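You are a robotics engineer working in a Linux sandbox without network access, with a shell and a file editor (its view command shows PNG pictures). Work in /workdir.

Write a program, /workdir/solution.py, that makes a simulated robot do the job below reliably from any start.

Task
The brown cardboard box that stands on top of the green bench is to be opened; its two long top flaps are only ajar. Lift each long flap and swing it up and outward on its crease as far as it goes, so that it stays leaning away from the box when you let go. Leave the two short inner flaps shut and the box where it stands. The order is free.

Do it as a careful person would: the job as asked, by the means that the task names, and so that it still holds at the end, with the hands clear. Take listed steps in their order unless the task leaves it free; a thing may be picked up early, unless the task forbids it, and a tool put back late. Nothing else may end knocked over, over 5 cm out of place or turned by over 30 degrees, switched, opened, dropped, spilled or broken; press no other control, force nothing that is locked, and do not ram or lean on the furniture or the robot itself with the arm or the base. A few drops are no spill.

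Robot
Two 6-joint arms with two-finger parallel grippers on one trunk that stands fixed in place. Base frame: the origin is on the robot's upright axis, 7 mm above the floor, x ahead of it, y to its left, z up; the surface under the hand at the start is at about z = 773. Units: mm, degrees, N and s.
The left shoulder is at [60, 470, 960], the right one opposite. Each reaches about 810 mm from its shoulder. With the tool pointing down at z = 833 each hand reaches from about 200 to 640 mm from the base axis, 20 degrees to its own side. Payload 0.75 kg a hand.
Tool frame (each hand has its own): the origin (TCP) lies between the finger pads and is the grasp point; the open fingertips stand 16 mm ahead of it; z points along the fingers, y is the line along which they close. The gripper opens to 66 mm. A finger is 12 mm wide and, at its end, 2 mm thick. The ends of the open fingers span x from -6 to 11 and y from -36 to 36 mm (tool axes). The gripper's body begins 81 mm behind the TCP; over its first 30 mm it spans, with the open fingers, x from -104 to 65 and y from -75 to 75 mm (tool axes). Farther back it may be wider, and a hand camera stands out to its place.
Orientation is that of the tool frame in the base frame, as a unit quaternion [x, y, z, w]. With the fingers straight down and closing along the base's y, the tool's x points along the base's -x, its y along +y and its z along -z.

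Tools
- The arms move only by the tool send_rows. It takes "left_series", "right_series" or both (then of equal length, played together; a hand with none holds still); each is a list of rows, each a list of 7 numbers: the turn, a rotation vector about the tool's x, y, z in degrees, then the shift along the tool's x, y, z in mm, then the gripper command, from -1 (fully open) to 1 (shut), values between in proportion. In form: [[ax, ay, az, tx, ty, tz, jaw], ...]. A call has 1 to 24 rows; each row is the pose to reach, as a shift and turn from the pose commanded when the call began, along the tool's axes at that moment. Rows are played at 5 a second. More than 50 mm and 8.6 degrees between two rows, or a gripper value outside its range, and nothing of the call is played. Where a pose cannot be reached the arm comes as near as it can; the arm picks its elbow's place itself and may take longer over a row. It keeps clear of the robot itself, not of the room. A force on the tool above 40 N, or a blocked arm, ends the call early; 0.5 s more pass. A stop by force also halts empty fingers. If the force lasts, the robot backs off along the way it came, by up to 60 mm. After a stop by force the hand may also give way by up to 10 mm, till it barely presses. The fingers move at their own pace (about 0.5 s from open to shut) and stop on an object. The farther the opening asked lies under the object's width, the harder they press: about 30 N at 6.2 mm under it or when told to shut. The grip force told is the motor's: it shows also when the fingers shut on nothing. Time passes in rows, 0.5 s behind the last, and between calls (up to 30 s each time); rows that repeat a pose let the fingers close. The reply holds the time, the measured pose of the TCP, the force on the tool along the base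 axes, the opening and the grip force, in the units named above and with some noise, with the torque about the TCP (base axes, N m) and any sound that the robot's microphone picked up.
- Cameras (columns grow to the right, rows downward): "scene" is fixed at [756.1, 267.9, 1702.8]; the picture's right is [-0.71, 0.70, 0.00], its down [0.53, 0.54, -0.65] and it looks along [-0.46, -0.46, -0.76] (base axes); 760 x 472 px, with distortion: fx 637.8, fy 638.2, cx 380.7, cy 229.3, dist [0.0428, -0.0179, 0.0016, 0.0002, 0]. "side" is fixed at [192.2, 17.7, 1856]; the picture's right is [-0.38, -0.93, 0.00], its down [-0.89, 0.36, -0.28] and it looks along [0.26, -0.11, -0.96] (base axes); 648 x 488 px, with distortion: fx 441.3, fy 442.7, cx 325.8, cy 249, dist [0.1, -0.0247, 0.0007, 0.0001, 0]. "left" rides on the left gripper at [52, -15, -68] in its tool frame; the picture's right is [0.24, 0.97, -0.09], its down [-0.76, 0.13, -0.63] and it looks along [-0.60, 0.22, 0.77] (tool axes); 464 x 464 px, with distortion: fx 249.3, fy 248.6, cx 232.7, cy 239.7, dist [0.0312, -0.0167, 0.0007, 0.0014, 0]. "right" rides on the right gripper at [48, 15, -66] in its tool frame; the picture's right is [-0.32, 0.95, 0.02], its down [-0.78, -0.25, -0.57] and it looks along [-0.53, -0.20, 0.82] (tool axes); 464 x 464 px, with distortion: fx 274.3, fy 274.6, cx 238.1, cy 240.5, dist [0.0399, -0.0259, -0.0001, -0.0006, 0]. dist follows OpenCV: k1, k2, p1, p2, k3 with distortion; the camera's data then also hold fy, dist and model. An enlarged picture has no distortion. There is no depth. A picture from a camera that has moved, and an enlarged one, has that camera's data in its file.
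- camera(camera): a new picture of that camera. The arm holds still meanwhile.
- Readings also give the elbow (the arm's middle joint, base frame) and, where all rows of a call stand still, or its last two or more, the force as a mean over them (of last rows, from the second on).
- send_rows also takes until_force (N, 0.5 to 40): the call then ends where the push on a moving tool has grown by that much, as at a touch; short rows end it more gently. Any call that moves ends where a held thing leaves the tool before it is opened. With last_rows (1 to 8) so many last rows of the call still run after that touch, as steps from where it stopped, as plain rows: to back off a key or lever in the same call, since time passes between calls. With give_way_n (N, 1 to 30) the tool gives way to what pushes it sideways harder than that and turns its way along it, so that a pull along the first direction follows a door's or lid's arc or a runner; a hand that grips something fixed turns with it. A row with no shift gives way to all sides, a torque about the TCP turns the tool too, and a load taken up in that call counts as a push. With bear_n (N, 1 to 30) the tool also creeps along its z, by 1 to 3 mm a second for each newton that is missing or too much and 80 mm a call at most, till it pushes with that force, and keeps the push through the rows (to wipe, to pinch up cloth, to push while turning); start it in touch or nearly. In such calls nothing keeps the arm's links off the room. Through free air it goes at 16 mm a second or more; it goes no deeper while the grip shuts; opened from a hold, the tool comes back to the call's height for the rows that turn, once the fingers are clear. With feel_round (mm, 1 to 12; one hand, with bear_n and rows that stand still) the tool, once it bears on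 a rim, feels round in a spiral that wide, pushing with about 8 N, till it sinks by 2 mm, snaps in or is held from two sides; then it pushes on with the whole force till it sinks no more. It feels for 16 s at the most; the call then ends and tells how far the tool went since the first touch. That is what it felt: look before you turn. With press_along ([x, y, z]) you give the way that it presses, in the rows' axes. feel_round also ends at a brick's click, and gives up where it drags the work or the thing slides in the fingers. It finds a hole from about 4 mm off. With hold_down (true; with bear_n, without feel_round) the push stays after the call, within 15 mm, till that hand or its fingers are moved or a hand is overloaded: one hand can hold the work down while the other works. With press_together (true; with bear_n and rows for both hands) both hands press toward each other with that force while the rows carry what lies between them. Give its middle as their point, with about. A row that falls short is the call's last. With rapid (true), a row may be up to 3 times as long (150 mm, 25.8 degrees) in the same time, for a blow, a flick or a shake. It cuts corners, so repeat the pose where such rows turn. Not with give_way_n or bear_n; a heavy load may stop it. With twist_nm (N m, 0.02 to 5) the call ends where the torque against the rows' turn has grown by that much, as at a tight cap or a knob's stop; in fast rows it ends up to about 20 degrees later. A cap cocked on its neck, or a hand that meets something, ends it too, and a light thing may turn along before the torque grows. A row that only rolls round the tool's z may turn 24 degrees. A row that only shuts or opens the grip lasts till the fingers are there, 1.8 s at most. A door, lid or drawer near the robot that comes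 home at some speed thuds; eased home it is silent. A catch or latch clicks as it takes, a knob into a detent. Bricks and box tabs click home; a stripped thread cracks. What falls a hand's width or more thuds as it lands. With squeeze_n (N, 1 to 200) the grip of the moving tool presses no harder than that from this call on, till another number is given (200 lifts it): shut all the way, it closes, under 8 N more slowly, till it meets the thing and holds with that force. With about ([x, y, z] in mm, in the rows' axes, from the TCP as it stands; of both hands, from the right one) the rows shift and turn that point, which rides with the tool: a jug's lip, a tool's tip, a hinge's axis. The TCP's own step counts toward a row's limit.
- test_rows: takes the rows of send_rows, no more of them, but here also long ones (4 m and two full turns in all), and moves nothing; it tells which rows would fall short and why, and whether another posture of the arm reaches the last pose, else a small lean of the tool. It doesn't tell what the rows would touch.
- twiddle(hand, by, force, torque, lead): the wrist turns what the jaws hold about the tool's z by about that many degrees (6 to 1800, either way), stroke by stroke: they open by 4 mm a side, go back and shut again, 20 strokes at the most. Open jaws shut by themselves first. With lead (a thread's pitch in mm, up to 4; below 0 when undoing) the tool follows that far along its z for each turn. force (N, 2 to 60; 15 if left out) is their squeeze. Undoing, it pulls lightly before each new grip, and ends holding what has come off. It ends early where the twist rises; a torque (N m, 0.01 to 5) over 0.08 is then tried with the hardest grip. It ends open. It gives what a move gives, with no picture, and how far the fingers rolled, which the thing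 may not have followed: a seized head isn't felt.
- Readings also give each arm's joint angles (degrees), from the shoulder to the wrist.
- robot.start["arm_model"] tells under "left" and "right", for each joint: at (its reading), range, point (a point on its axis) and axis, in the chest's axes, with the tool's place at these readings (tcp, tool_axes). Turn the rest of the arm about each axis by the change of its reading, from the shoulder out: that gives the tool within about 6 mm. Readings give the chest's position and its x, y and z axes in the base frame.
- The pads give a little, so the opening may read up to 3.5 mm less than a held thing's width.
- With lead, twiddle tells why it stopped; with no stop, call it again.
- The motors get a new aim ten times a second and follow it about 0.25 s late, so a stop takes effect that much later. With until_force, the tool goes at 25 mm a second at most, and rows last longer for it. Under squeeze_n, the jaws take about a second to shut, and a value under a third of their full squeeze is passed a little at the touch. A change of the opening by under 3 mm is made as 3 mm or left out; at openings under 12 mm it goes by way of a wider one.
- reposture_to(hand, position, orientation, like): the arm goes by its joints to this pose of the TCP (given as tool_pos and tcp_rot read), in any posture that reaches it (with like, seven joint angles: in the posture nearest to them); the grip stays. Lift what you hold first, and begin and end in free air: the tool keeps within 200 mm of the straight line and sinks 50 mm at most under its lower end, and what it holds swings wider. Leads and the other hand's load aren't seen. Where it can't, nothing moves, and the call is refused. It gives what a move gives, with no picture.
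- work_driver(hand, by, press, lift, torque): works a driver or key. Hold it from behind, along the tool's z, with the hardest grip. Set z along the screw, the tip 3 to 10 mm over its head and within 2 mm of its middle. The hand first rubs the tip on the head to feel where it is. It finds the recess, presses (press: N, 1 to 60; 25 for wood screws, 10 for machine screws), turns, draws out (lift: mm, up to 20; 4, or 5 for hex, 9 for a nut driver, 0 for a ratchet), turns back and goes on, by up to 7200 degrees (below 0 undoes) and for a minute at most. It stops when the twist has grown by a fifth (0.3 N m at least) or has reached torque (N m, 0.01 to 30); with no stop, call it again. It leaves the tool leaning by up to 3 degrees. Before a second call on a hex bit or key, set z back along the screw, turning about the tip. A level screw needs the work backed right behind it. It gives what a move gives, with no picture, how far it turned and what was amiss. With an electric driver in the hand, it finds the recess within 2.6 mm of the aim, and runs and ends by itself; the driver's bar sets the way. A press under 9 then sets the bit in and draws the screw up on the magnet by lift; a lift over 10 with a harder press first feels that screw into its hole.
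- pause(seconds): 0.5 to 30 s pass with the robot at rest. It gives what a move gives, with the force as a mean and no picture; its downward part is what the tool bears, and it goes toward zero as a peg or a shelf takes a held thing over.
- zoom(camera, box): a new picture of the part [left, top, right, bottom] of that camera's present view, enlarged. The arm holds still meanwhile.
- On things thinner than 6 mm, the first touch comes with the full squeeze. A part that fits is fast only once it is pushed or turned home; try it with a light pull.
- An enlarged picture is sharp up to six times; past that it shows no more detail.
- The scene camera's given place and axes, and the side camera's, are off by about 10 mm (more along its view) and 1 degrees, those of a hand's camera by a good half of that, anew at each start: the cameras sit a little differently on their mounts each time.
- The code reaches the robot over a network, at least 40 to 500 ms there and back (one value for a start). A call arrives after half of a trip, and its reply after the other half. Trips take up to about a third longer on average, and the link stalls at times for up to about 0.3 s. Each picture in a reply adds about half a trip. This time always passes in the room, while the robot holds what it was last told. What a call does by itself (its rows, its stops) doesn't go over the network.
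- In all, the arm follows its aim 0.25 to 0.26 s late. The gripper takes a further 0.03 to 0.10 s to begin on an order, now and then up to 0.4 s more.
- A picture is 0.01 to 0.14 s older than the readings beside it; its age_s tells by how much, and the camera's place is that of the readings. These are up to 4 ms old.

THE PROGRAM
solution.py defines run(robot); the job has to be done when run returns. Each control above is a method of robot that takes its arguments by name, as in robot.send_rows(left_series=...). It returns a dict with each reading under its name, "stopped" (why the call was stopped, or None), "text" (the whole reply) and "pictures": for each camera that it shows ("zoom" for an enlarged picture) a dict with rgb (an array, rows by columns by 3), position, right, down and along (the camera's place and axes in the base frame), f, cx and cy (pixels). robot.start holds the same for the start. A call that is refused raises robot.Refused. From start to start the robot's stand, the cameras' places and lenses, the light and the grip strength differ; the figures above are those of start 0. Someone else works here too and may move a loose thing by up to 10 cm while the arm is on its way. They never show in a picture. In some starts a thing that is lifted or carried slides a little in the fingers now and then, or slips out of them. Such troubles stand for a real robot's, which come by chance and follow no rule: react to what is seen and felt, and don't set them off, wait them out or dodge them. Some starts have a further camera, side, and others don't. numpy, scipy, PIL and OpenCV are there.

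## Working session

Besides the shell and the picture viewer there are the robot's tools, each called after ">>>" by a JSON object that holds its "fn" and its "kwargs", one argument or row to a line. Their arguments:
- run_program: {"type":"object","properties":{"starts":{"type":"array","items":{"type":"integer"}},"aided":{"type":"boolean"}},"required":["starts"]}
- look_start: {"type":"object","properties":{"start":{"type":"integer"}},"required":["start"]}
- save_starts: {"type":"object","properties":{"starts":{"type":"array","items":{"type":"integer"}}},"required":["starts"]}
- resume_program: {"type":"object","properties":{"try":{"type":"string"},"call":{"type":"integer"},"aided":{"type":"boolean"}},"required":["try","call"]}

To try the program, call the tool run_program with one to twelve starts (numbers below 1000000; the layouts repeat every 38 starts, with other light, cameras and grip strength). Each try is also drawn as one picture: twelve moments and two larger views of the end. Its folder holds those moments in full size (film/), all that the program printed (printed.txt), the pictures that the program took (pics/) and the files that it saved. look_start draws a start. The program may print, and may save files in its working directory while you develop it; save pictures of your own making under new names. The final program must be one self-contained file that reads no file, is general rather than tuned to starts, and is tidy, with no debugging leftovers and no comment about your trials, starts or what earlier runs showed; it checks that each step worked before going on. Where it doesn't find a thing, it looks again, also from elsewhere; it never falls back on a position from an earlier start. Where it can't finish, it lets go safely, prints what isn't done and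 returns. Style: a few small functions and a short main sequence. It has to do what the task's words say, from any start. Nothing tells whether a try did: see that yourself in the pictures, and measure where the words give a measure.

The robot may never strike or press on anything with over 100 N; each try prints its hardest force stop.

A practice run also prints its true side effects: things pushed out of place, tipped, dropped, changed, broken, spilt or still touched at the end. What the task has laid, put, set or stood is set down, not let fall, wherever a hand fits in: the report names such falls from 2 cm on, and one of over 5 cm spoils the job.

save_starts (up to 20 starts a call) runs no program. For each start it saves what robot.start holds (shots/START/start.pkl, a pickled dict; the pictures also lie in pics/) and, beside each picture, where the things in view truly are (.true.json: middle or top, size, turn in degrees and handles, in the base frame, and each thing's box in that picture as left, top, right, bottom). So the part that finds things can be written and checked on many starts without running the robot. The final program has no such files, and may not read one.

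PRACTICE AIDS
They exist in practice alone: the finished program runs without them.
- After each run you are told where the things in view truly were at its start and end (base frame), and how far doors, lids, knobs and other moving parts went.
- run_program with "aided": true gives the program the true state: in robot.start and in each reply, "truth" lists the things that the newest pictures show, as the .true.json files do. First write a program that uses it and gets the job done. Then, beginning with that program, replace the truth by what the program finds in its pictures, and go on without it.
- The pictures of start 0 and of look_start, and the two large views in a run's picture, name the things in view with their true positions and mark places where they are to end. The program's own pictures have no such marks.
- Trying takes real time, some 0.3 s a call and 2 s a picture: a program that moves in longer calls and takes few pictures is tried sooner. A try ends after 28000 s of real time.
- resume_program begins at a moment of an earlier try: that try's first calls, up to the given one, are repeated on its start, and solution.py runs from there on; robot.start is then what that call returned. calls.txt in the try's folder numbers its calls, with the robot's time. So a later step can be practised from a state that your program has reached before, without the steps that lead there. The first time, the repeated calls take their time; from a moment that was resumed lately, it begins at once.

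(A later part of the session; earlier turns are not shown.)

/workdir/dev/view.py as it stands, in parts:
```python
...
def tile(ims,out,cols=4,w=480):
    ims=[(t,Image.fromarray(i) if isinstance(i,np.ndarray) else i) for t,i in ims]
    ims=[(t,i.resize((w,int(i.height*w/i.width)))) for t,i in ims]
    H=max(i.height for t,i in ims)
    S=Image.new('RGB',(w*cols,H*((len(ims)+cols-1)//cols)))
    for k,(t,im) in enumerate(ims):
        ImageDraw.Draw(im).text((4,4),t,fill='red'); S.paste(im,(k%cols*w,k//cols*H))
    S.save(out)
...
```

>>> {"fn": "run_program", "kwargs": {
  "starts": [1,5,7,8,9,11,12,13,14,15,17,18],
  "aided": true
}}

```text
start 1: the program ran to its end; ended at 82 s after 83 calls; force stops 0; side effects: none; picture: runs/010_start1/film.png
truly, at the start (base frame, mm): cardboard box back flap middle [361.0, 78.0, 986.0], turned to -48.5 degrees (shut -90.0, open 60.0); cardboard box front flap middle [538.0, 102.0, 986.0], turned to -48.4 degrees (shut -90.0, open 60.0); cardboard box right flap middle [434.0, 203.0, 934.0], turned to -90.0 degrees (shut -90.0, open 60.0); cardboard box left flap middle [465.0, -23.0, 934.0], turned to -90.0 degrees (shut -90.0, open 60.0); cardboard box middle [450.0, 90.0, 858.0], turned 98.0 degrees
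truly, at the end (base frame, mm): cardboard box back flap middle [249.0, 63.0, 975.0], turned to 60.0 degrees (shut -90.0, open 60.0); cardboard box front flap middle [650.0, 117.0, 975.0], turned to 60.0 degrees (shut -90.0, open 60.0); cardboard box right flap middle [434.0, 203.0, 934.0], turned to -90.0 degrees (shut -90.0, open 60.0)
truly, parts that move: cardboard box back flap turns from -90 (shut) to 60 (open) degrees: -48.5 at the start, -48.5 to 60 on the way, 60 at the end; cardboard box front flap turns from -90 (shut) to 60 (open) degrees: -48.4 at the start, -48.7 to 60 on the way, 60 at the end; cardboard box right flap turns from -90 (shut) to 60 (open) degrees: -90 at the start, -90 to -90 on the way, -90 at the end; cardboard box left flap turns from -90 (shut) to 60 (open) degrees: -90 at the start, -90 to -90 on the way, -90 at the end; finished handle number eleven power button slides from 0 (shut) to 1 (open) mm: -0 at the start, -0 to -0 on the way, -0 at the end; finished handle number eleven mode button slides from 0 (shut) to 1 (open) mm: -0 at the start, -0 to -0 on the way, -0 at the end; finished handle number eleven plus button slides from 0 (shut) to 1 (open) mm: -0 at the start, -0 to -0 on the way, -0 at the end; finished handle number eleven minus button slides from 0 (shut) to 1 (open) mm: -0 at the start, -0 to -0 on the way, -0 at the end
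back flap 35 right 10
ready aim [-0. -2. -2.] [-48.5, ([450.0, 90.0, 858.0], 98.0, 0), -48.4] []
mouth aim [0. 0. 0.] [-48.5, ([450.0, 90.0, 858.0], 98.0, 0), -48.4] []
in aim [ 1. -0.  1.] [-48.5, ([450.0, 90.0, 858.0], 98.0, 0), -48.4] []
-10 aim [ 8.  4. -8.] [-7.6, ([450.0, 90.0, 858.0], 98.0, 0), -48.5] []
35 aim [ 7.  4. -3.] [34.0, ([450.0, 90.0, 858.0], 98.0, 0), -48.5] []
67 aim [7. 2. 1.] [60.0, ([447.0, 90.0, 862.0], 98.0, 2), -48.7] []
up aim [7. 5. 1.] [60.0, ([450.0, 90.0, 858.0], 98.0, 0), -48.7] []
front flap 28 left 30
ready aim [ 0.  1. -1.] [60.0, ([450.0, 90.0, 858.0], 98.0, 0), -48.7] []
mouth aim [-0. -0. -4.] [60.0, ([450.0, 90.0, 858.0], 98.0, 0), -48.7] []
in aim [-2.  0.  4.] [60.0, ([450.0, 90.0, 858.0], 98.0, 0), -48.7] []
-10 aim [-1. -0.  5.] [60.0, ([450.0, 90.0, 858.0], 98.0, 0), -5.6] []
35 aim [-0. -0.  4.] [60.0, ([450.0, 90.0, 858.0], 98.0, 0), 35.4] []
67 aim [-1. -5.  6.] [60.0, ([455.0, 91.0, 867.0], 98.0, 4), 60.0] []
up aim [  5.  -3. -20.] [60.0, ([450.0, 90.0, 858.0], 98.0, 0), 60.0] []

start 5: the program ran to its end; ended at 77 s after 74 calls; force stops 0; side effects: none; picture: runs/010_start5/film.png
truly, at the start (base frame, mm): cardboard box back flap middle [416.0, -25.0, 963.0], turned to -48.1 degrees (shut -90.0, open 60.0); cardboard box front flap middle [575.0, -28.0, 963.0], turned to -48.1 degrees (shut -90.0, open 60.0); cardboard box left flap middle [494.0, -128.0, 917.0], turned to -90.0 degrees (shut -90.0, open 60.0); cardboard box right flap middle [498.0, 75.0, 917.0], turned to -90.0 degrees (shut -90.0, open 60.0); cardboard box middle [496.0, -26.0, 848.0], turned 89.0 degrees
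truly, at the end (base frame, mm): cardboard box back flap middle [319.0, -29.0, 953.0], turned to 60.0 degrees (shut -90.0, open 60.0); cardboard box front flap middle [680.0, -28.0, 953.0], turned to 60.0 degrees (shut -90.0, open 60.0); cardboard box left flap middle [500.0, -130.0, 917.0], turned to -90.0 degrees (shut -90.0, open 60.0); cardboard box right flap middle [499.0, 73.0, 917.0], turned to -90.0 degrees (shut -90.0, open 60.0)
truly, parts that move: cardboard box back flap turns from -90 (shut) to 60 (open) degrees: -48.1 at the start, -48.1 to 60 on the way, 60 at the end; cardboard box front flap turns from -90 (shut) to 60 (open) degrees: -48.1 at the start, -48.4 to 60 on the way, 60 at the end; cardboard box left flap turns from -90 (shut) to 60 (open) degrees: -90 at the start, -90 to -90 on the way, -90 at the end; cardboard box right flap turns from -90 (shut) to 60 (open) degrees: -90 at the start, -90 to -90 on the way, -90 at the end; finished handle number eleven power button slides from 0 (shut) to 1 (open) mm: -0 at the start, -0 to -0 on the way, -0 at the end; finished handle number eleven mode button slides from 0 (shut) to 1 (open) mm: -0 at the start, -0 to -0 on the way, -0 at the end; finished handle number eleven plus button slides from 0 (shut) to 1 (open) mm: -0 at the start, -0 to -0 on the way, -0 at the end; finished handle number eleven minus button slides from 0 (shut) to 1 (open) mm: -0 at the start, -0 to -0 on the way, -0 at the end
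back flap 38 left 10
ready aim [-0.  2. -2.] [-48.1, ([496.0, -26.0, 848.0], 89.0, 0), -48.1] []
mouth aim [ 1. -0. -1.] [-48.1, ([496.0, -26.0, 848.0], 89.0, 0), -48.1] []
in aim [ 1.  1. -2.] [-48.1, ([496.0, -26.0, 848.0], 89.0, 0), -48.1] []
-10 aim [  8.  -2. -14.] [1.7, ([496.0, -26.0, 848.0], 89.0, 0), -48.2] []
35 aim [ 7. -2. -9.] [49.4, ([496.0, -26.0, 848.0], 89.0, 0), -48.2] []
51 aim [ 6. -2. -7.] [60.0, ([492.0, -26.0, 855.0], 89.0, 3), -48.3] []
up aim [ 7. -4. -5.] [60.0, ([496.0, -26.0, 848.0], 89.0, 0), -48.4] []
front flap 15 right 40
ready aim [-1. -2. -1.] [60.0, ([496.0, -26.0, 848.0], 89.0, 0), -48.4, None] []
mouth aim [ 0.  0. -2.] [60.0, ([496.0, -26.0, 848.0], 89.0, 0), -48.4] []
in aim [-0.  0. -1.] [60.0, ([496.0, -26.0, 848.0], 89.0, 0), -48.4] []
-10 aim [ 1.  0. -2.] [60.0, ([496.0, -26.0, 848.0], 89.0, 0), -7.4] []
35 aim [ 1. -1. -4.] [60.0, ([496.0, -26.0, 848.0], 89.0, 0), 38.0] []
63 aim [ 0.  3. -1.] [60.0, ([501.0, -26.0, 857.0], 89.0, 4), 60.0] []
up aim [  8.   3. -28.] [60.0, ([499.0, -29.0, 848.0], 90.0, 0), 60.0, None] []

start 7: the program ran to its end; ended at 83 s after 75 calls; force stops 0; side effects: none; picture: runs/010_start7/film.png
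truly, at the start (base frame, mm): cardboard box back flap middle [415.0, 33.0, 970.0], turned to -48.2 degrees (shut -90.0, open 60.0); cardboard box front flap middle [579.0, 60.0, 970.0], turned to -48.2 degrees (shut -90.0, open 60.0); cardboard box right flap middle [480.0, 151.0, 922.0], turned to -90.0 degrees (shut -90.0, open 60.0); cardboard box left flap middle [515.0, -58.0, 922.0], turned to -90.0 degrees (shut -90.0, open 60.0); cardboard box middle [497.0, 46.0, 850.0], turned 99.0 degrees
truly, at the end (base frame, mm): cardboard box back flap middle [311.0, 15.0, 959.0], turned to 60.0 degrees (shut -90.0, open 60.0); cardboard box front flap middle [683.0, 77.0, 959.0], turned to 60.0 degrees (shut -90.0, open 60.0); cardboard box right flap middle [480.0, 151.0, 922.0], turned to -90.0 degrees (shut -90.0, open 60.0); cardboard box left flap middle [514.0, -58.0, 922.0], turned to -90.0 degrees (shut -90.0, open 60.0)
truly, parts that move: cardboard box back flap turns from -90 (shut) to 60 (open) degrees: -48.2 at the start, -48.2 to 60 on the way, 60 at the end; cardboard box front flap turns from -90 (shut) to 60 (open) degrees: -48.2 at the start, -48.5 to 60 on the way, 60 at the end; cardboard box right flap turns from -90 (shut) to 60 (open) degrees: -90 at the start, -90 to -90 on the way, -90 at the end; cardboard box left flap turns from -90 (shut) to 60 (open) degrees: -90 at the start, -90 to -90 on the way, -90 at the end; finished handle number eleven power button slides from 0 (shut) to 1 (open) mm: -0 at the start, -0 to -0 on the way, -0 at the end; finished handle number eleven mode button slides from 0 (shut) to 1 (open) mm: -0 at the start, -0 to -0 on the way, -0 at the end; finished handle number eleven plus button slides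 from 0 (shut) to 1 (open) mm: -0 at the start, -0 to -0 on the way, -0 at the end; finished handle number eleven minus button slides from 0 (shut) to 1 (open) mm: -0 at the start, -0 to -0 on the way, -0 at the end
back flap 32 left 10
ready aim [-2.  1. -0.] [-48.2, ([497.0, 46.0, 850.0], 99.0, 0), -48.2] []
mouth aim [ 0. -1. -1.] [-48.2, ([497.0, 46.0, 850.0], 99.0, 0), -48.2] []
in aim [-0.  1.  0.] [-48.2, ([497.0, 46.0, 850.0], 99.0, 0), -48.2] []
-10 aim [ 8. -1. -8.] [-2.0, ([497.0, 46.0, 850.0], 99.0, 0), -48.2] []
35 aim [ 6. -2. -5.] [42.5, ([497.0, 46.0, 850.0], 99.0, 0), -48.3] []
59 aim [ 6. -1. -0.] [60.0, ([493.0, 45.0, 857.0], 99.0, 3), -48.5] []
up aim [ 5. -3. -1.] [60.0, ([497.0, 46.0, 850.0], 99.0, 0), -48.5] []
front flap 22 left 30
ready aim [-1.  2.  1.] [60.0, ([497.0, 46.0, 850.0], 99.0, 0), -48.5] []
mouth aim [ 1. -1.  0.] [60.0, ([497.0, 46.0, 850.0], 99.0, 0), -48.5] []
in aim [-1.  0. -5.] [60.0, ([497.0, 46.0, 850.0], 99.0, 0), -48.5] []
-10 aim [ 2. -2. -5.] [60.0, ([497.0, 46.0, 850.0], 99.0, 0), -5.2] []
35 aim [ 1. -1. -7.] [60.0, ([497.0, 46.0, 850.0], 99.0, 0), 39.3] []
59 aim [ 0. -5. -3.] [60.0, ([500.0, 47.0, 856.0], 99.0, 2), 60.0] []
up aim [  7.  -4. -26.] [60.0, ([497.0, 46.0, 850.0], 99.0, 0), 60.0] []

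start 8: the program ran to its end; ended at 71 s after 77 calls; force stops 0; side effects: none; picture: runs/010_start8/film.png
truly, at the start (base frame, mm): cardboard box back flap middle [393.0, -44.0, 967.0], turned to -48.2 degrees (shut -90.0, open 60.0); cardboard box front flap middle [554.0, -58.0, 967.0], turned to -48.2 degrees (shut -90.0, open 60.0); cardboard box left flap middle [464.0, -155.0, 920.0], turned to -90.0 degrees (shut -90.0, open 60.0); cardboard box right flap middle [482.0, 52.0, 920.0], turned to -90.0 degrees (shut -90.0, open 60.0); cardboard box middle [473.0, -51.0, 850.0], turned 85.0 degrees
truly, at the end (base frame, mm): cardboard box back flap middle [290.0, -36.0, 956.0], turned to 60.0 degrees (shut -90.0, open 60.0); cardboard box front flap middle [657.0, -67.0, 956.0], turned to 60.0 degrees (shut -90.0, open 60.0); cardboard box left flap middle [465.0, -155.0, 920.0], turned to -90.0 degrees (shut -90.0, open 60.0)
truly, parts that move: cardboard box back flap turns from -90 (shut) to 60 (open) degrees: -48.2 at the start, -48.2 to 60 on the way, 60 at the end; cardboard box front flap turns from -90 (shut) to 60 (open) degrees: -48.2 at the start, -48.4 to 60 on the way, 60 at the end; cardboard box left flap turns from -90 (shut) to 60 (open) degrees: -90 at the start, -90 to -90 on the way, -90 at the end; cardboard box right flap turns from -90 (shut) to 60 (open) degrees: -90 at the start, -90 to -90 on the way, -90 at the end; finished handle number eleven power button slides from 0 (shut) to 1 (open) mm: -0 at the start, -0 to -0 on the way, -0 at the end; finished handle number eleven mode button slides from 0 (shut) to 1 (open) mm: -0 at the start, -0 to -0 on the way, -0 at the end; finished handle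 number eleven plus button slides from 0 (shut) to 1 (open) mm: -0 at the start, -0 to -0 on the way, -0 at the end; finished handle number eleven minus button slides from 0 (shut) to 1 (open) mm: -0 at the start, -0 to -0 on the way, -0 at the end
back flap 36 left 10
ready aim [ 0.  2. -2.] [-48.2, ([473.0, -51.0, 850.0], 85.0, 0), -48.2] []
mouth aim [-1. -1. -2.] [-48.2, ([473.0, -51.0, 850.0], 85.0, 0), -48.2] []
in aim [-2. -1. -1.] [-48.2, ([473.0, -51.0, 850.0], 85.0, 0), -48.2] []
-10 aim [  7.  -5. -10.] [-2.7, ([473.0, -51.0, 850.0], 85.0, 0), -48.2] []
35 aim [ 5. -5. -7.] [42.3, ([473.0, -51.0, 850.0], 85.0, 0), -48.2] []
59 aim [ 5. -4. -1.] [60.0, ([470.0, -51.0, 856.0], 85.0, 3), -48.4] []
up aim [ 4. -6. -1.] [60.0, ([473.0, -51.0, 850.0], 85.0, 0), -48.4] []
front flap 25 right 30
ready aim [ 1. -2. -1.] [60.0, ([473.0, -51.0, 850.0], 85.0, 0), -48.4, None] []
mouth aim [ 1.  1. -0.] [60.0, ([473.0, -51.0, 850.0], 85.0, 0), -48.4] []
in aim [-0. -2. -2.] [60.0, ([473.0, -51.0, 850.0], 85.0, 0), -48.4] []
-10 aim [ 2. -0. -4.] [60.0, ([473.0, -51.0, 850.0], 85.0, 0), -1.6] []
35 aim [ 3. -1. -5.] [60.0, ([473.0, -51.0, 850.0], 85.0, 0), 40.2] []
63 aim [ 1.  2. -4.] [60.0, ([478.0, -52.0, 858.0], 85.0, 4), 60.0, None] []
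up aim [  8.   2. -22.] [60.0, ([473.0, -51.0, 850.0], 85.0, 0), 60.0, None] []

start 9: the program ran to its end; ended at 75 s after 80 calls; force stops 0; side effects: none; picture: runs/010_start9/film.png
truly, at the start (base frame, mm): cardboard box back flap middle [382.0, 10.0, 979.0], turned to -48.2 degrees (shut -90.0, open 60.0); cardboard box front flap middle [551.0, 10.0, 979.0], turned to -48.2 degrees (shut -90.0, open 60.0); cardboard box right flap middle [466.0, 118.0, 930.0], turned to -90.0 degrees (shut -90.0, open 60.0); cardboard box left flap middle [466.0, -98.0, 930.0], turned to -90.0 degrees (shut -90.0, open 60.0); cardboard box middle [466.0, 10.0, 858.0], turned 90.0 degrees
truly, at the end (base frame, mm): cardboard box back flap middle [272.0, 45.0, 968.0], turned to 60.0 degrees (shut -90.0, open 60.0); cardboard box front flap middle [653.0, 5.0, 968.0], turned to 60.0 degrees (shut -90.0, open 60.0); cardboard box right flap middle [474.0, 132.0, 930.0], turned to -90.0 degrees (shut -90.0, open 60.0)
truly, parts that move: cardboard box back flap turns from -90 (shut) to 60 (open) degrees: -48.2 at the start, -48.2 to 60 on the way, 60 at the end; cardboard box front flap turns from -90 (shut) to 60 (open) degrees: -48.2 at the start, -48.5 to 60 on the way, 60 at the end; cardboard box right flap turns from -90 (shut) to 60 (open) degrees: -90 at the start, -90 to -90 on the way, -90 at the end; cardboard box left flap turns from -90 (shut) to 60 (open) degrees: -90 at the start, -90 to -90 on the way, -90 at the end; finished handle number eleven power button slides from 0 (shut) to 1 (open) mm: -0 at the start, -0 to -0 on the way, -0 at the end; finished handle number eleven mode button slides from 0 (shut) to 1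 (open) mm: -0 at the start, -0 to -0 on the way, -0 at the end; finished handle number eleven plus button slides from 0 (shut) to 1 (open) mm: -0 at the start, -0 to -0 on the way, -0 at the end; finished handle number eleven minus button slides from 0 (shut) to 1 (open) mm: -0 at the start, -0 to -0 on the way, -0 at the end
back flap 36 right 10
ready aim [-1. -2.  0.] [-48.2, ([466.0, 10.0, 858.0], 90.0, 0), -48.2] []
mouth aim [ 0. -0. -3.] [-48.2, ([466.0, 10.0, 858.0], 90.0, 0), -48.2] []
in aim [-1. -1. -1.] [-48.2, ([466.0, 10.0, 858.0], 90.0, 0), -48.2] []
-10 aim [ 7.  2. -9.] [-12.5, ([466.0, 10.0, 858.0], 90.0, 0), -48.3] []
35 aim [ 5.  3. -5.] [29.1, ([466.0, 10.0, 858.0], 90.0, 0), -48.3] []
75 aim [2. 2. 9.] [60.0, ([464.0, 10.0, 862.0], 90.0, 2), -48.5] []
up aim [3. 2. 1.] [60.0, ([466.0, 10.0, 858.0], 90.0, 0), -48.5] []
front flap 15 left 40
ready aim [ 1.  3. -1.] [60.0, ([466.0, 10.0, 858.0], 90.0, 0), -48.5] []
mouth aim [-1. -1. -3.] [60.0, ([466.0, 10.0, 858.0], 90.0, 0), -48.5] []
in aim [ 1.  1. -2.] [60.0, ([466.0, 10.0, 858.0], 90.0, 0), -48.5] []
-10 aim [ 1. -1. -4.] [60.0, ([466.0, 10.0, 858.0], 90.0, 0), -2.6] []
35 aim [ 2. -0. -5.] [60.0, ([466.0, 10.0, 858.0], 90.0, 0), 39.6] []
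63 aim [-0. -5. -2.] [60.0, ([465.0, 22.0, 861.0], 85.0, 2), 60.0] []
up aim [  9.  -6. -28.] [60.0, ([462.0, 25.0, 858.0], 84.0, 0), 60.0] []

start 11: the program ran to its end; ended at 76 s after 77 calls; force stops 0; side effects: none; picture: runs/010_start11/film.png
truly, at the start (base frame, mm): cardboard box back flap middle [391.0, 49.0, 977.0], turned to -48.2 degrees (shut -90.0, open 60.0); cardboard box front flap middle [555.0, 25.0, 977.0], turned to -48.2 degrees (shut -90.0, open 60.0); cardboard box left flap middle [458.0, -67.0, 929.0], turned to -90.0 degrees (shut -90.0, open 60.0); cardboard box right flap middle [488.0, 141.0, 929.0], turned to -90.0 degrees (shut -90.0, open 60.0); cardboard box middle [473.0, 37.0, 858.0], turned 82.0 degrees
truly, at the end (base frame, mm): cardboard box back flap middle [278.0, 6.0, 966.0], turned to 60.0 degrees (shut -90.0, open 60.0); cardboard box front flap middle [653.0, 21.0, 966.0], turned to 60.0 degrees (shut -90.0, open 60.0); cardboard box left flap middle [470.0, -92.0, 929.0], turned to -90.0 degrees (shut -90.0, open 60.0); cardboard box right flap middle [461.0, 118.0, 929.0], turned to -90.0 degrees (shut -90.0, open 60.0)
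truly, parts that move: cardboard box back flap turns from -90 (shut) to 60 (open) degrees: -48.2 at the start, -48.2 to 60 on the way, 60 at the end; cardboard box front flap turns from -90 (shut) to 60 (open) degrees: -48.2 at the start, -48.4 to 60 on the way, 60 at the end; cardboard box left flap turns from -90 (shut) to 60 (open) degrees: -90 at the start, -90 to -90 on the way, -90 at the end; cardboard box right flap turns from -90 (shut) to 60 (open) degrees: -90 at the start, -90 to -90 on the way, -90 at the end; finished handle number eleven power button slides from 0 (shut) to 1 (open) mm: -0 at the start, -0 to -0 on the way, -0 at the end
back flap 42 right 30
ready aim [-1. -1. -0.] [-48.2, ([473.0, 37.0, 858.0], 82.0, 0), -48.2] []
mouth aim [ 1.  1. -0.] [-48.2, ([473.0, 37.0, 858.0], 82.0, 0), -48.2] []
in aim [ 0. -0. -2.] [-48.2, ([473.0, 37.0, 858.0], 82.0, 0), -48.2] []
-10 aim [  9.   4. -12.] [-2.4, ([473.0, 37.0, 858.0], 82.0, 0), -48.2] []
35 aim [ 7.  3. -8.] [46.4, ([473.0, 37.0, 858.0], 82.0, 0), -48.3] []
55 aim [ 7.  2. -4.] [60.0, ([469.0, 38.0, 865.0], 82.0, 3), -48.4] []
up aim [ 8.  5. -3.] [60.0, ([473.0, 37.0, 858.0], 82.0, 0), -48.4] []
front flap 16 right 30
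ready aim [ 0. -1. -1.] [60.0, ([473.0, 37.0, 858.0], 82.0, 0), -48.4] []
mouth aim [ 0.  1. -2.] [60.0, ([473.0, 37.0, 858.0], 82.0, 0), -48.4] []
in aim [ 0. -0. -2.] [60.0, ([473.0, 37.0, 858.0], 82.0, 0), -48.4] []
-10 aim [-0.  3. -3.] [60.0, ([474.0, 37.0, 858.0], 82.0, 0), -8.0] []
35 aim [ 0.  3. -5.] [60.0, ([474.0, 37.0, 858.0], 82.0, 0), 37.1] []
63 aim [-0.  5.  0.] [60.0, ([468.0, 15.0, 862.0], 92.0, 2), 60.0] []
up aim [  8.   5. -21.] [60.0, ([465.0, 13.0, 858.0], 92.0, 0), 60.0, None] []

start 12: the program ran to its end; ended at 81 s after 70 calls; force stops 0; side effects: none; picture: runs/010_start12/film.png
truly, at the start (base frame, mm): cardboard box back flap middle [398.0, -48.0, 964.0], turned to -48.2 degrees (shut -90.0, open 60.0); cardboard box front flap middle [565.0, -65.0, 964.0], turned to -48.2 degrees (shut -90.0, open 60.0); cardboard box left flap middle [471.0, -163.0, 915.0], turned to -90.0 degrees (shut -90.0, open 60.0); cardboard box right flap middle [492.0, 50.0, 915.0], turned to -90.0 degrees (shut -90.0, open 60.0); cardboard box middle [481.0, -57.0, 843.0], turned 84.0 degrees
truly, at the end (base frame, mm): cardboard box back flap middle [292.0, -38.0, 953.0], turned to 60.0 degrees (shut -90.0, open 60.0); cardboard box front flap middle [671.0, -75.0, 953.0], turned to 60.0 degrees (shut -90.0, open 60.0); cardboard box left flap middle [471.0, -163.0, 915.0], turned to -90.0 degrees (shut -90.0, open 60.0)
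truly, parts that move: cardboard box back flap turns from -90 (shut) to 60 (open) degrees: -48.2 at the start, -48.2 to 60 on the way, 60 at the end; cardboard box front flap turns from -90 (shut) to 60 (open) degrees: -48.2 at the start, -48.5 to 60 on the way, 60 at the end; cardboard box left flap turns from -90 (shut) to 60 (open) degrees: -90 at the start, -90 to -90 on the way, -90 at the end; cardboard box right flap turns from -90 (shut) to 60 (open) degrees: -90 at the start, -90 to -90 on the way, -90 at the end; finished handle number eleven power button slides from 0 (shut) to 1 (open) mm: -0 at the start, -0 to -0 on the way, -0 at the end; finished handle number eleven mode button slides from 0 (shut) to 1 (open) mm: -0 at the start, -0 to -0 on the way, -0 at the end; finished handle number eleven plus button slides from 0 (shut) to 1 (open) mm: -0 at the start, -0 to -0 on the way, -0 at the end; finished handle number eleven minus button slides from 0 (shut) to 1 (open) mm: -0 at the start, -0 to -0 on the way, -0 at the end
back flap 35 left 10
ready aim [ 1.  2. -1.] [-48.2, ([481.0, -57.0, 843.0], 84.0, 0), -48.2] []
mouth aim [ 1. -1. -1.] [-48.2, ([481.0, -57.0, 843.0], 84.0, 0), -48.2] []
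in aim [ 0. -0.  0.] [-48.2, ([481.0, -57.0, 843.0], 84.0, 0), -48.2] []
-10 aim [  6.  -3. -14.] [-0.4, ([481.0, -57.0, 843.0], 84.0, 0), -48.3] []
35 aim [ 8. -3. -9.] [47.2, ([481.0, -57.0, 843.0], 84.0, 0), -48.3] []
51 aim [ 6. -3. -6.] [60.0, ([479.0, -56.0, 848.0], 84.0, 2), -48.5] []
up aim [ 6. -4. -4.] [60.0, ([481.0, -57.0, 843.0], 84.0, 0), -48.5] []
front flap 21 right 30
ready aim [-1. -1. -1.] [60.0, ([481.0, -57.0, 843.0], 84.0, 0), -48.5, None] []
mouth aim [-2. -1. -3.] [60.0, ([481.0, -57.0, 843.0], 84.0, 0), -48.5] []
in aim [-3. -1. -7.] [60.0, ([481.0, -57.0, 843.0], 84.0, 0), -48.5] []
-10 aim [-3. -2. -9.] [60.0, ([481.0, -57.0, 843.0], 84.0, 0), -1.7] []
35 aim [ -4.  -1. -11.] [60.0, ([481.0, -57.0, 843.0], 84.0, 0), 39.6] []
59 aim [-4.  1. -9.] [60.0, ([483.0, -57.0, 846.0], 84.0, 2), 60.0] []
up aim [  3.  -0. -32.] [60.0, ([481.0, -57.0, 843.0], 84.0, 0), 60.0, None] []

start 13: the program ran to its end; ended at 82 s after 74 calls; force stops 0; side effects: none; picture: runs/010_start13/film.png
truly, at the start (base frame, mm): cardboard box back flap middle [366.0, 6.0, 977.0], turned to -48.2 degrees (shut -90.0, open 60.0); cardboard box front flap middle [531.0, 27.0, 977.0], turned to -48.2 degrees (shut -90.0, open 60.0); cardboard box right flap middle [435.0, 121.0, 929.0], turned to -90.0 degrees (shut -90.0, open 60.0); cardboard box left flap middle [462.0, -88.0, 929.0], turned to -90.0 degrees (shut -90.0, open 60.0); cardboard box middle [449.0, 16.0, 858.0], turned 97.0 degrees
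truly, at the end (base frame, mm): cardboard box back flap middle [262.0, -7.0, 966.0], turned to 60.0 degrees (shut -90.0, open 60.0); cardboard box front flap middle [635.0, 40.0, 966.0], turned to 60.0 degrees (shut -90.0, open 60.0); cardboard box right flap middle [435.0, 121.0, 929.0], turned to -90.0 degrees (shut -90.0, open 60.0); cardboard box left flap middle [462.0, -88.0, 929.0], turned to -90.0 degrees (shut -90.0, open 60.0)
truly, parts that move: cardboard box back flap turns from -90 (shut) to 60 (open) degrees: -48.2 at the start, -48.2 to 60 on the way, 60 at the end; cardboard box front flap turns from -90 (shut) to 60 (open) degrees: -48.2 at the start, -48.4 to 60 on the way, 60 at the end; cardboard box right flap turns from -90 (shut) to 60 (open) degrees: -90 at the start, -90 to -90 on the way, -90 at the end; cardboard box left flap turns from -90 (shut) to 60 (open) degrees: -90 at the start, -90 to -90 on the way, -90 at the end; finished handle number eleven minus button slides from 0 (shut) to 1 (open) mm: -0 at the start, -0 to -0 on the way, -0 at the end; finished handle number eleven plus button slides from 0 (shut) to 1 (open) mm: -0 at the start, -0 to -0 on the way, -0 at the end; finished handle number eleven mode button slides from 0 (shut) to 1 (open) mm: -0 at the start, -0 to -0 on the way, -0 at the end; finished handle number eleven power button slides from 0 (shut) to 1 (open) mm: -0 at the start, -0 to -0 on the way, -0 at the end
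back flap 31 right 10
ready aim [ 1. -1.  0.] [-48.2, ([449.0, 16.0, 858.0], 97.0, 0), -48.2] []
mouth aim [ 0.  1. -2.] [-48.2, ([449.0, 16.0, 858.0], 97.0, 0), -48.2] []
in aim [-1. -1.  1.] [-48.2, ([449.0, 16.0, 858.0], 97.0, 0), -48.2] []
-10 aim [ 7.  3. -6.] [0.3, ([449.0, 16.0, 858.0], 97.0, 0), -48.2] []
35 aim [ 6.  2. -1.] [43.3, ([449.0, 16.0, 858.0], 97.0, 0), -48.3] []
55 aim [6. 3. 2.] [60.0, ([446.0, 16.0, 862.0], 97.0, 2), -48.4] []
up aim [ 3.  4. -3.] [60.0, ([449.0, 16.0, 858.0], 97.0, 0), -48.4] []
front flap 26 left 20
ready aim [-0.  2. -1.] [60.0, ([449.0, 16.0, 858.0], 97.0, 0), -48.4] []
mouth aim [ 1. -1. -1.] [60.0, ([449.0, 16.0, 858.0], 97.0, 0), -48.4] []
in aim [-0. -0. -2.] [60.0, ([449.0, 16.0, 858.0], 97.0, 0), -48.4] []
-10 aim [-1. -3. -4.] [60.0, ([449.0, 16.0, 858.0], 97.0, 0), -0.8] []
35 aim [-1. -4. -5.] [60.0, ([449.0, 16.0, 858.0], 97.0, 0), 38.1] []
63 aim [-0. -4. -4.] [60.0, ([452.0, 17.0, 864.0], 97.0, 3), 60.0] []
up aim [  8.  -4. -22.] [60.0, ([449.0, 16.0, 858.0], 97.0, 0), 60.0] []

start 14: the program ran to its end; ended at 85 s after 79 calls; force stops 0; side effects: none; picture: runs/010_start14/film.png
truly, at the start (base frame, mm): cardboard box back flap middle [384.0, -1.0, 967.0], turned to -48.1 degrees (shut -90.0, open 60.0); cardboard box front flap middle [539.0, 28.0, 967.0], turned to -48.1 degrees (shut -90.0, open 60.0); cardboard box right flap middle [443.0, 113.0, 920.0], turned to -90.0 degrees (shut -90.0, open 60.0); cardboard box left flap middle [480.0, -86.0, 920.0], turned to -90.0 degrees (shut -90.0, open 60.0); cardboard box middle [461.0, 14.0, 852.0], turned 101.0 degrees
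truly, at the end (base frame, mm): cardboard box back flap middle [286.0, -19.0, 956.0], turned to 60.0 degrees (shut -90.0, open 60.0); cardboard box front flap middle [640.0, 44.0, 956.0], turned to 60.0 degrees (shut -90.0, open 60.0); cardboard box right flap middle [446.0, 112.0, 920.0], turned to -90.0 degrees (shut -90.0, open 60.0); cardboard box left flap middle [481.0, -87.0, 920.0], turned to -90.0 degrees (shut -90.0, open 60.0)
truly, parts that move: cardboard box back flap turns from -90 (shut) to 60 (open) degrees: -48.1 at the start, -48.1 to 60 on the way, 60 at the end; cardboard box front flap turns from -90 (shut) to 60 (open) degrees: -48.1 at the start, -48.5 to 60 on the way, 60 at the end; cardboard box right flap turns from -90 (shut) to 60 (open) degrees: -90 at the start, -90 to -90 on the way, -90 at the end; cardboard box left flap turns from -90 (shut) to 60 (open) degrees: -90 at the start, -90 to -90 on the way, -90 at the end; finished handle number eleven power button slides from 0 (shut) to 1 (open) mm: -0 at the start, -0 to -0 on the way, -0 at the end; finished handle number eleven mode button slides from 0 (shut) to 1 (open) mm: -0 at the start, -0 to -0 on the way, -0 at the end; finished handle number eleven plus button slides from 0 (shut) to 1 (open) mm: -0 at the start, -0 to -0 on the way, -0 at the end; finished handle number eleven minus button slides from 0 (shut) to 1 (open) mm: -0 at the start, -0 to -0 on the way, -0 at the end
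back flap 27 right 10
ready aim [ 1. -0. -2.] [-48.1, ([461.0, 14.0, 852.0], 101.0, 0), -48.1] []
mouth aim [-0.  1.  1.] [-48.1, ([461.0, 14.0, 852.0], 101.0, 0), -48.1] []
in aim [-1. -1.  8.] [-48.1, ([461.0, 14.0, 852.0], 101.0, 0), -48.1] []
-10 aim [5. 1. 9.] [-6.8, ([461.0, 14.0, 852.0], 101.0, 0), -48.2] []
35 aim [ 4.  2. 15.] [31.2, ([461.0, 14.0, 852.0], 101.0, 0), -48.2] []
75 aim [ 1.  1. 24.] [60.0, ([459.0, 13.0, 857.0], 101.0, 2), -48.4] []
up aim [-0.  4. 14.] [60.0, ([461.0, 13.0, 852.0], 101.0, 0), -48.5] []
front flap 26 left 20
ready aim [-1.  2.  2.] [60.0, ([461.0, 13.0, 852.0], 101.0, 0), -48.5] []
mouth aim [ 0. -2. -0.] [60.0, ([461.0, 13.0, 852.0], 101.0, 0), -48.5] []
in aim [ 0. -0. -2.] [60.0, ([461.0, 13.0, 852.0], 101.0, 0), -48.5] []
-10 aim [-0. -4. -3.] [60.0, ([463.0, 13.0, 852.0], 100.0, 0), -8.7] []
35 aim [ 1. -5. -3.] [60.0, ([463.0, 13.0, 852.0], 100.0, 0), 34.8] []
59 aim [ 1. -5. -2.] [60.0, ([465.0, 13.0, 856.0], 100.0, 2), 60.0] []
up aim [  9.  -5. -22.] [60.0, ([463.0, 13.0, 852.0], 100.0, 0), 60.0] []

start 15: the program ran to its end; ended at 111 s after 79 calls; force stops 0; side effects: none; picture: runs/010_start15/film.png
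truly, at the start (base frame, mm): cardboard box back flap middle [371.0, -64.0, 967.0], turned to -48.3 degrees (shut -90.0, open 60.0); cardboard box front flap middle [540.0, -83.0, 967.0], turned to -48.3 degrees (shut -90.0, open 60.0); cardboard box right flap middle [468.0, 34.0, 917.0], turned to -90.0 degrees (shut -90.0, open 60.0); cardboard box left flap middle [444.0, -182.0, 917.0], turned to -90.0 degrees (shut -90.0, open 60.0); cardboard box middle [456.0, -74.0, 844.0], turned 84.0 degrees
truly, at the end (base frame, mm): cardboard box back flap middle [264.0, -52.0, 956.0], turned to 60.0 degrees (shut -90.0, open 60.0); cardboard box front flap middle [648.0, -95.0, 956.0], turned to 60.0 degrees (shut -90.0, open 60.0); cardboard box left flap middle [444.0, -182.0, 917.0], turned to -90.0 degrees (shut -90.0, open 60.0)
truly, parts that move: cardboard box back flap turns from -90 (shut) to 60 (open) degrees: -48.3 at the start, -48.3 to 60 on the way, 60 at the end; cardboard box front flap turns from -90 (shut) to 60 (open) degrees: -48.3 at the start, -48.6 to 60 on the way, 60 at the end; cardboard box right flap turns from -90 (shut) to 60 (open) degrees: -90 at the start, -90 to -90 on the way, -90 at the end; cardboard box left flap turns from -90 (shut) to 60 (open) degrees: -90 at the start, -90 to -90 on the way, -90 at the end; finished handle number eleven power button slides from 0 (shut) to 1 (open) mm: -0 at the start, -0 to -0 on the way, -0 at the end; finished handle number eleven mode button slides from 0 (shut) to 1 (open) mm: -0 at the start, -0 to -0 on the way, -0 at the end; finished handle number eleven plus button slides from 0 (shut) to 1 (open) mm: -0 at the start, -0 to -0 on the way, -0 at the end; finished handle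 number eleven minus button slides from 0 (shut) to 1 (open) mm: -0 at the start, -0 to -0 on the way, -0 at the end
back flap 36 left 10
ready aim [ 0.  3. -0.] [-48.3, ([456.0, -74.0, 844.0], 84.0, 0), -48.3] []
mouth aim [ 3. -0. -0.] [-48.3, ([456.0, -74.0, 844.0], 84.0, 0), -48.3] []
in aim [ 1. -0. -1.] [-48.3, ([456.0, -74.0, 844.0], 84.0, 0), -48.3] []
-10 aim [  6.  -3. -11.] [-2.6, ([456.0, -74.0, 844.0], 84.0, 0), -48.3] []
35 aim [ 6. -2. -7.] [41.7, ([456.0, -74.0, 844.0], 84.0, 0), -48.4] []
59 aim [ 6. -3. -2.] [60.0, ([453.0, -73.0, 850.0], 84.0, 2), -48.6] []
up aim [ 6. -4. -1.] [60.0, ([456.0, -74.0, 844.0], 84.0, 0), -48.6] []
front flap 26 right 30
ready aim [ 1. -1. -1.] [60.0, ([456.0, -74.0, 844.0], 84.0, 0), -48.6] []
mouth aim [-1.  0. -4.] [60.0, ([456.0, -74.0, 844.0], 84.0, 0), -48.6] []
in aim [-1. -1.  6.] [60.0, ([456.0, -74.0, 844.0], 84.0, 0), -48.6] []
-10 aim [-0.  0.  5.] [60.0, ([456.0, -73.0, 844.0], 84.0, 0), -3.3] []
35 aim [-0.  2.  5.] [60.0, ([456.0, -73.0, 844.0], 84.0, 0), 35.2] []
67 aim [-2.  6.  6.] [60.0, ([460.0, -74.0, 852.0], 84.0, 3), 60.0] []
up aim [  5.   3. -16.] [60.0, ([456.0, -74.0, 844.0], 84.0, 0), 60.0] []

start 17: the program ran to its end; ended at 70 s after 79 calls; force stops 0; side effects: none; picture: runs/010_start17/film.png
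truly, at the start (base frame, mm): cardboard box back flap middle [356.0, 38.0, 963.0], turned to -48.1 degrees (shut -90.0, open 60.0); cardboard box front flap middle [513.0, 32.0, 963.0], turned to -48.1 degrees (shut -90.0, open 60.0); cardboard box right flap middle [439.0, 135.0, 917.0], turned to -90.0 degrees (shut -90.0, open 60.0); cardboard box left flap middle [430.0, -65.0, 917.0], turned to -90.0 degrees (shut -90.0, open 60.0); cardboard box middle [434.0, 35.0, 850.0], turned 88.0 degrees
truly, at the end (base frame, mm): cardboard box back flap middle [256.0, 43.0, 953.0], turned to 60.0 degrees (shut -90.0, open 60.0); cardboard box front flap middle [613.0, 27.0, 953.0], turned to 60.0 degrees (shut -90.0, open 60.0); cardboard box right flap middle [439.0, 135.0, 917.0], turned to -90.0 degrees (shut -90.0, open 60.0)
truly, parts that move: cardboard box back flap turns from -90 (shut) to 60 (open) degrees: -48.1 at the start, -48.1 to 60 on the way, 60 at the end; cardboard box front flap turns from -90 (shut) to 60 (open) degrees: -48.1 at the start, -48.3 to 60 on the way, 60 at the end; cardboard box right flap turns from -90 (shut) to 60 (open) degrees: -90 at the start, -90 to -90 on the way, -90 at the end; cardboard box left flap turns from -90 (shut) to 60 (open) degrees: -90 at the start, -90 to -90 on the way, -90 at the end; finished handle number eleven power button slides from 0 (shut) to 1 (open) mm: -0 at the start, -0 to -0 on the way, -0 at the end; finished handle number eleven mode button slides from 0 (shut) to 1 (open) mm: -0 at the start, -0 to -0 on the way, -0 at the end; finished handle number eleven plus button slides from 0 (shut) to 1 (open) mm: -0 at the start, -0 to -0 on the way, -0 at the end
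back flap 32 left 10
ready aim [ 1.  2. -0.] [-48.1, ([434.0, 35.0, 850.0], 88.0, 0), -48.1] []
mouth aim [-1.  3. -2.] [-48.1, ([434.0, 35.0, 850.0], 88.0, 0), -48.1] []
in aim [-4.  1. -4.] [-48.1, ([434.0, 35.0, 850.0], 88.0, 0), -48.1] []
-10 aim [  3.   0. -12.] [-4.8, ([434.0, 35.0, 850.0], 88.0, 0), -48.2] []
35 aim [ 2. -0. -9.] [39.5, ([434.0, 35.0, 850.0], 88.0, 0), -48.2] []
63 aim [ 2.  1. -3.] [60.0, ([431.0, 35.0, 855.0], 88.0, 2), -48.3] []
up aim [-1. -1. -9.] [60.0, ([434.0, 35.0, 850.0], 88.0, 0), -48.3] []
front flap 26 left 30
ready aim [-1.  0.  0.] [60.0, ([434.0, 35.0, 850.0], 88.0, 0), -48.3] []
mouth aim [-1. -0. -5.] [60.0, ([434.0, 35.0, 850.0], 88.0, 0), -48.3] []
in aim [-1.  3.  4.] [60.0, ([434.0, 35.0, 850.0], 88.0, 0), -48.1] []
-10 aim [-1.  2.  7.] [60.0, ([434.0, 35.0, 850.0], 88.0, 0), -4.1] []
35 aim [-1.  2.  5.] [60.0, ([434.0, 35.0, 850.0], 88.0, 0), 34.4] []
67 aim [-2. -3.  6.] [60.0, ([438.0, 35.0, 856.0], 88.0, 3), 60.0] []
up aim [  5.  -2. -21.] [60.0, ([434.0, 35.0, 850.0], 88.0, 0), 60.0] []

start 18: the program ran to its end; ended at 96 s after 73 calls; force stops 0; side effects: none; picture: runs/010_start18/film.png
truly, at the start (base frame, mm): cardboard box back flap middle [351.0, -6.0, 985.0], turned to -48.3 degrees (shut -90.0, open 60.0); cardboard box front flap middle [522.0, 11.0, 985.0], turned to -48.3 degrees (shut -90.0, open 60.0); cardboard box right flap middle [426.0, 112.0, 935.0], turned to -90.0 degrees (shut -90.0, open 60.0); cardboard box left flap middle [447.0, -107.0, 935.0], turned to -90.0 degrees (shut -90.0, open 60.0); cardboard box middle [436.0, 3.0, 861.0], turned 96.0 degrees
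truly, at the end (base frame, mm): cardboard box back flap middle [242.0, -16.0, 974.0], turned to 60.0 degrees (shut -90.0, open 60.0); cardboard box front flap middle [631.0, 22.0, 974.0], turned to 60.0 degrees (shut -90.0, open 60.0); cardboard box left flap middle [447.0, -107.0, 935.0], turned to -90.0 degrees (shut -90.0, open 60.0); cardboard box right flap middle [426.0, 112.0, 935.0], turned to -90.0 degrees (shut -90.0, open 60.0)
truly, parts that move: cardboard box back flap turns from -90 (shut) to 60 (open) degrees: -48.3 at the start, -48.3 to 60 on the way, 60 at the end; cardboard box front flap turns from -90 (shut) to 60 (open) degrees: -48.3 at the start, -48.6 to 60 on the way, 60 at the end; cardboard box right flap turns from -90 (shut) to 60 (open) degrees: -90 at the start, -90 to -90 on the way, -90 at the end; cardboard box left flap turns from -90 (shut) to 60 (open) degrees: -90 at the start, -90 to -90 on the way, -90 at the end; finished handle number eleven power button slides from 0 (shut) to 1 (open) mm: -0 at the start, -0 to -0 on the way, -0 at the end; finished handle number eleven mode button slides from 0 (shut) to 1 (open) mm: -0 at the start, -0 to -0 on the way, -0 at the end; finished handle number eleven plus button slides from 0 (shut) to 1 (open) mm: -0 at the start, -0 to -0 on the way, -0 at the end; finished handle number eleven minus button slides from 0 (shut) to 1 (open) mm: -0 at the start, -0 to -0 on the way, -0 at the end
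back flap 30 right 10
ready aim [ 0. -1. -1.] [-48.3, ([436.0, 3.0, 861.0], 96.0, 0), -48.3] []
mouth aim [-1. -2. -3.] [-48.3, ([436.0, 3.0, 861.0], 96.0, 0), -48.3] []
in aim [-3. -3. -6.] [-48.3, ([436.0, 3.0, 861.0], 96.0, 0), -48.3] []
-10 aim [  3.   0. -13.] [-0.9, ([436.0, 3.0, 861.0], 96.0, 0), -48.3] []
35 aim [ 3. -0. -8.] [45.0, ([436.0, 3.0, 861.0], 96.0, 0), -48.4] []
55 aim [ 2. -0. -5.] [60.0, ([433.0, 2.0, 868.0], 96.0, 3), -48.5] []
up aim [ 1.  1. -8.] [60.0, ([436.0, 3.0, 861.0], 96.0, 0), -48.6] []
front flap 21 left 30
ready aim [-0.  1. -1.] [60.0, ([436.0, 3.0, 861.0], 96.0, 0), -48.6] []
mouth aim [ 1. -1. -0.] [60.0, ([436.0, 3.0, 861.0], 96.0, 0), -48.6] []
in aim [ 1. -1. -1.] [60.0, ([436.0, 3.0, 861.0], 96.0, 0), -48.6] []
-10 aim [ 0. -4. -3.] [60.0, ([436.0, 3.0, 861.0], 96.0, 0), -2.3] []
35 aim [ 1. -2. -4.] [60.0, ([436.0, 3.0, 861.0], 96.0, 0), 39.6] []
59 aim [ 1. -5. -2.] [60.0, ([438.0, 3.0, 865.0], 96.0, 2), 60.0] []
up aim [ 10.  -4. -21.] [60.0, ([436.0, 3.0, 861.0], 96.0, 0), 60.0] []
```

```bash
cd /workdir && cat > dev/data.py <<'E'
import pickle,glob,numpy as np
def load(pattern=('runs/009_*','runs/010_*')):
    out=[]
    for pat in pattern:
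      for r in sorted(glob.glob('/workdir/'+pat)):
        try: D=pickle.load(open(r+'/data.pkl','rb'))
        except FileNotFoundError: continue
        T={}
        for d in D:
            T=dict(T,**d['truth']); d['T']=T; d['run']=r.split('/')[-1]; out.append(d)
    return out
def truebox(T):
    bp,fp=np.array(T['back flap']['pivot']),np.array(T['front flap']['pivot'])
    c=(bp+fp)/2; v=fp-bp; L,W,H=T['box']['size']
    return np.array([c[0],c[1],c[2]-5,np.degrees(np.arctan2(v[1],v[0])),L/348,T['back flap']['now'],T['front flap']['now']])
E
python3 - <<'E'
import sys; sys.path.insert(0,'/workdir/dev')
from data import *; from view import tile
D=load()
ims=[(f"{d['run']} {c}",d['pics'][c]['rgb']) for d in D if d['tag']=='ajar' and d['run'][:3]=='010' for c in('left','right')]
tile(ims,'/workdir/dev/a.png',6,330)
for d in D:
    if d['tag']=='ajar': print(d['run'],np.round(truebox(d['T']),2),np.round(np.array(d['T']['box']['size'])/truebox(d['T'])[4],1),list(d['pics']))
E
```

```text
Traceback (most recent call last):
  File "<stdin>", line 7, in <module>
  File "/workdir/dev/data.py", line 14, in truebox
    c=(bp+fp)/2; v=fp-bp; L,W,H=T['box']['size']
                                ~^^^^^^^
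KeyError: 'box'
```

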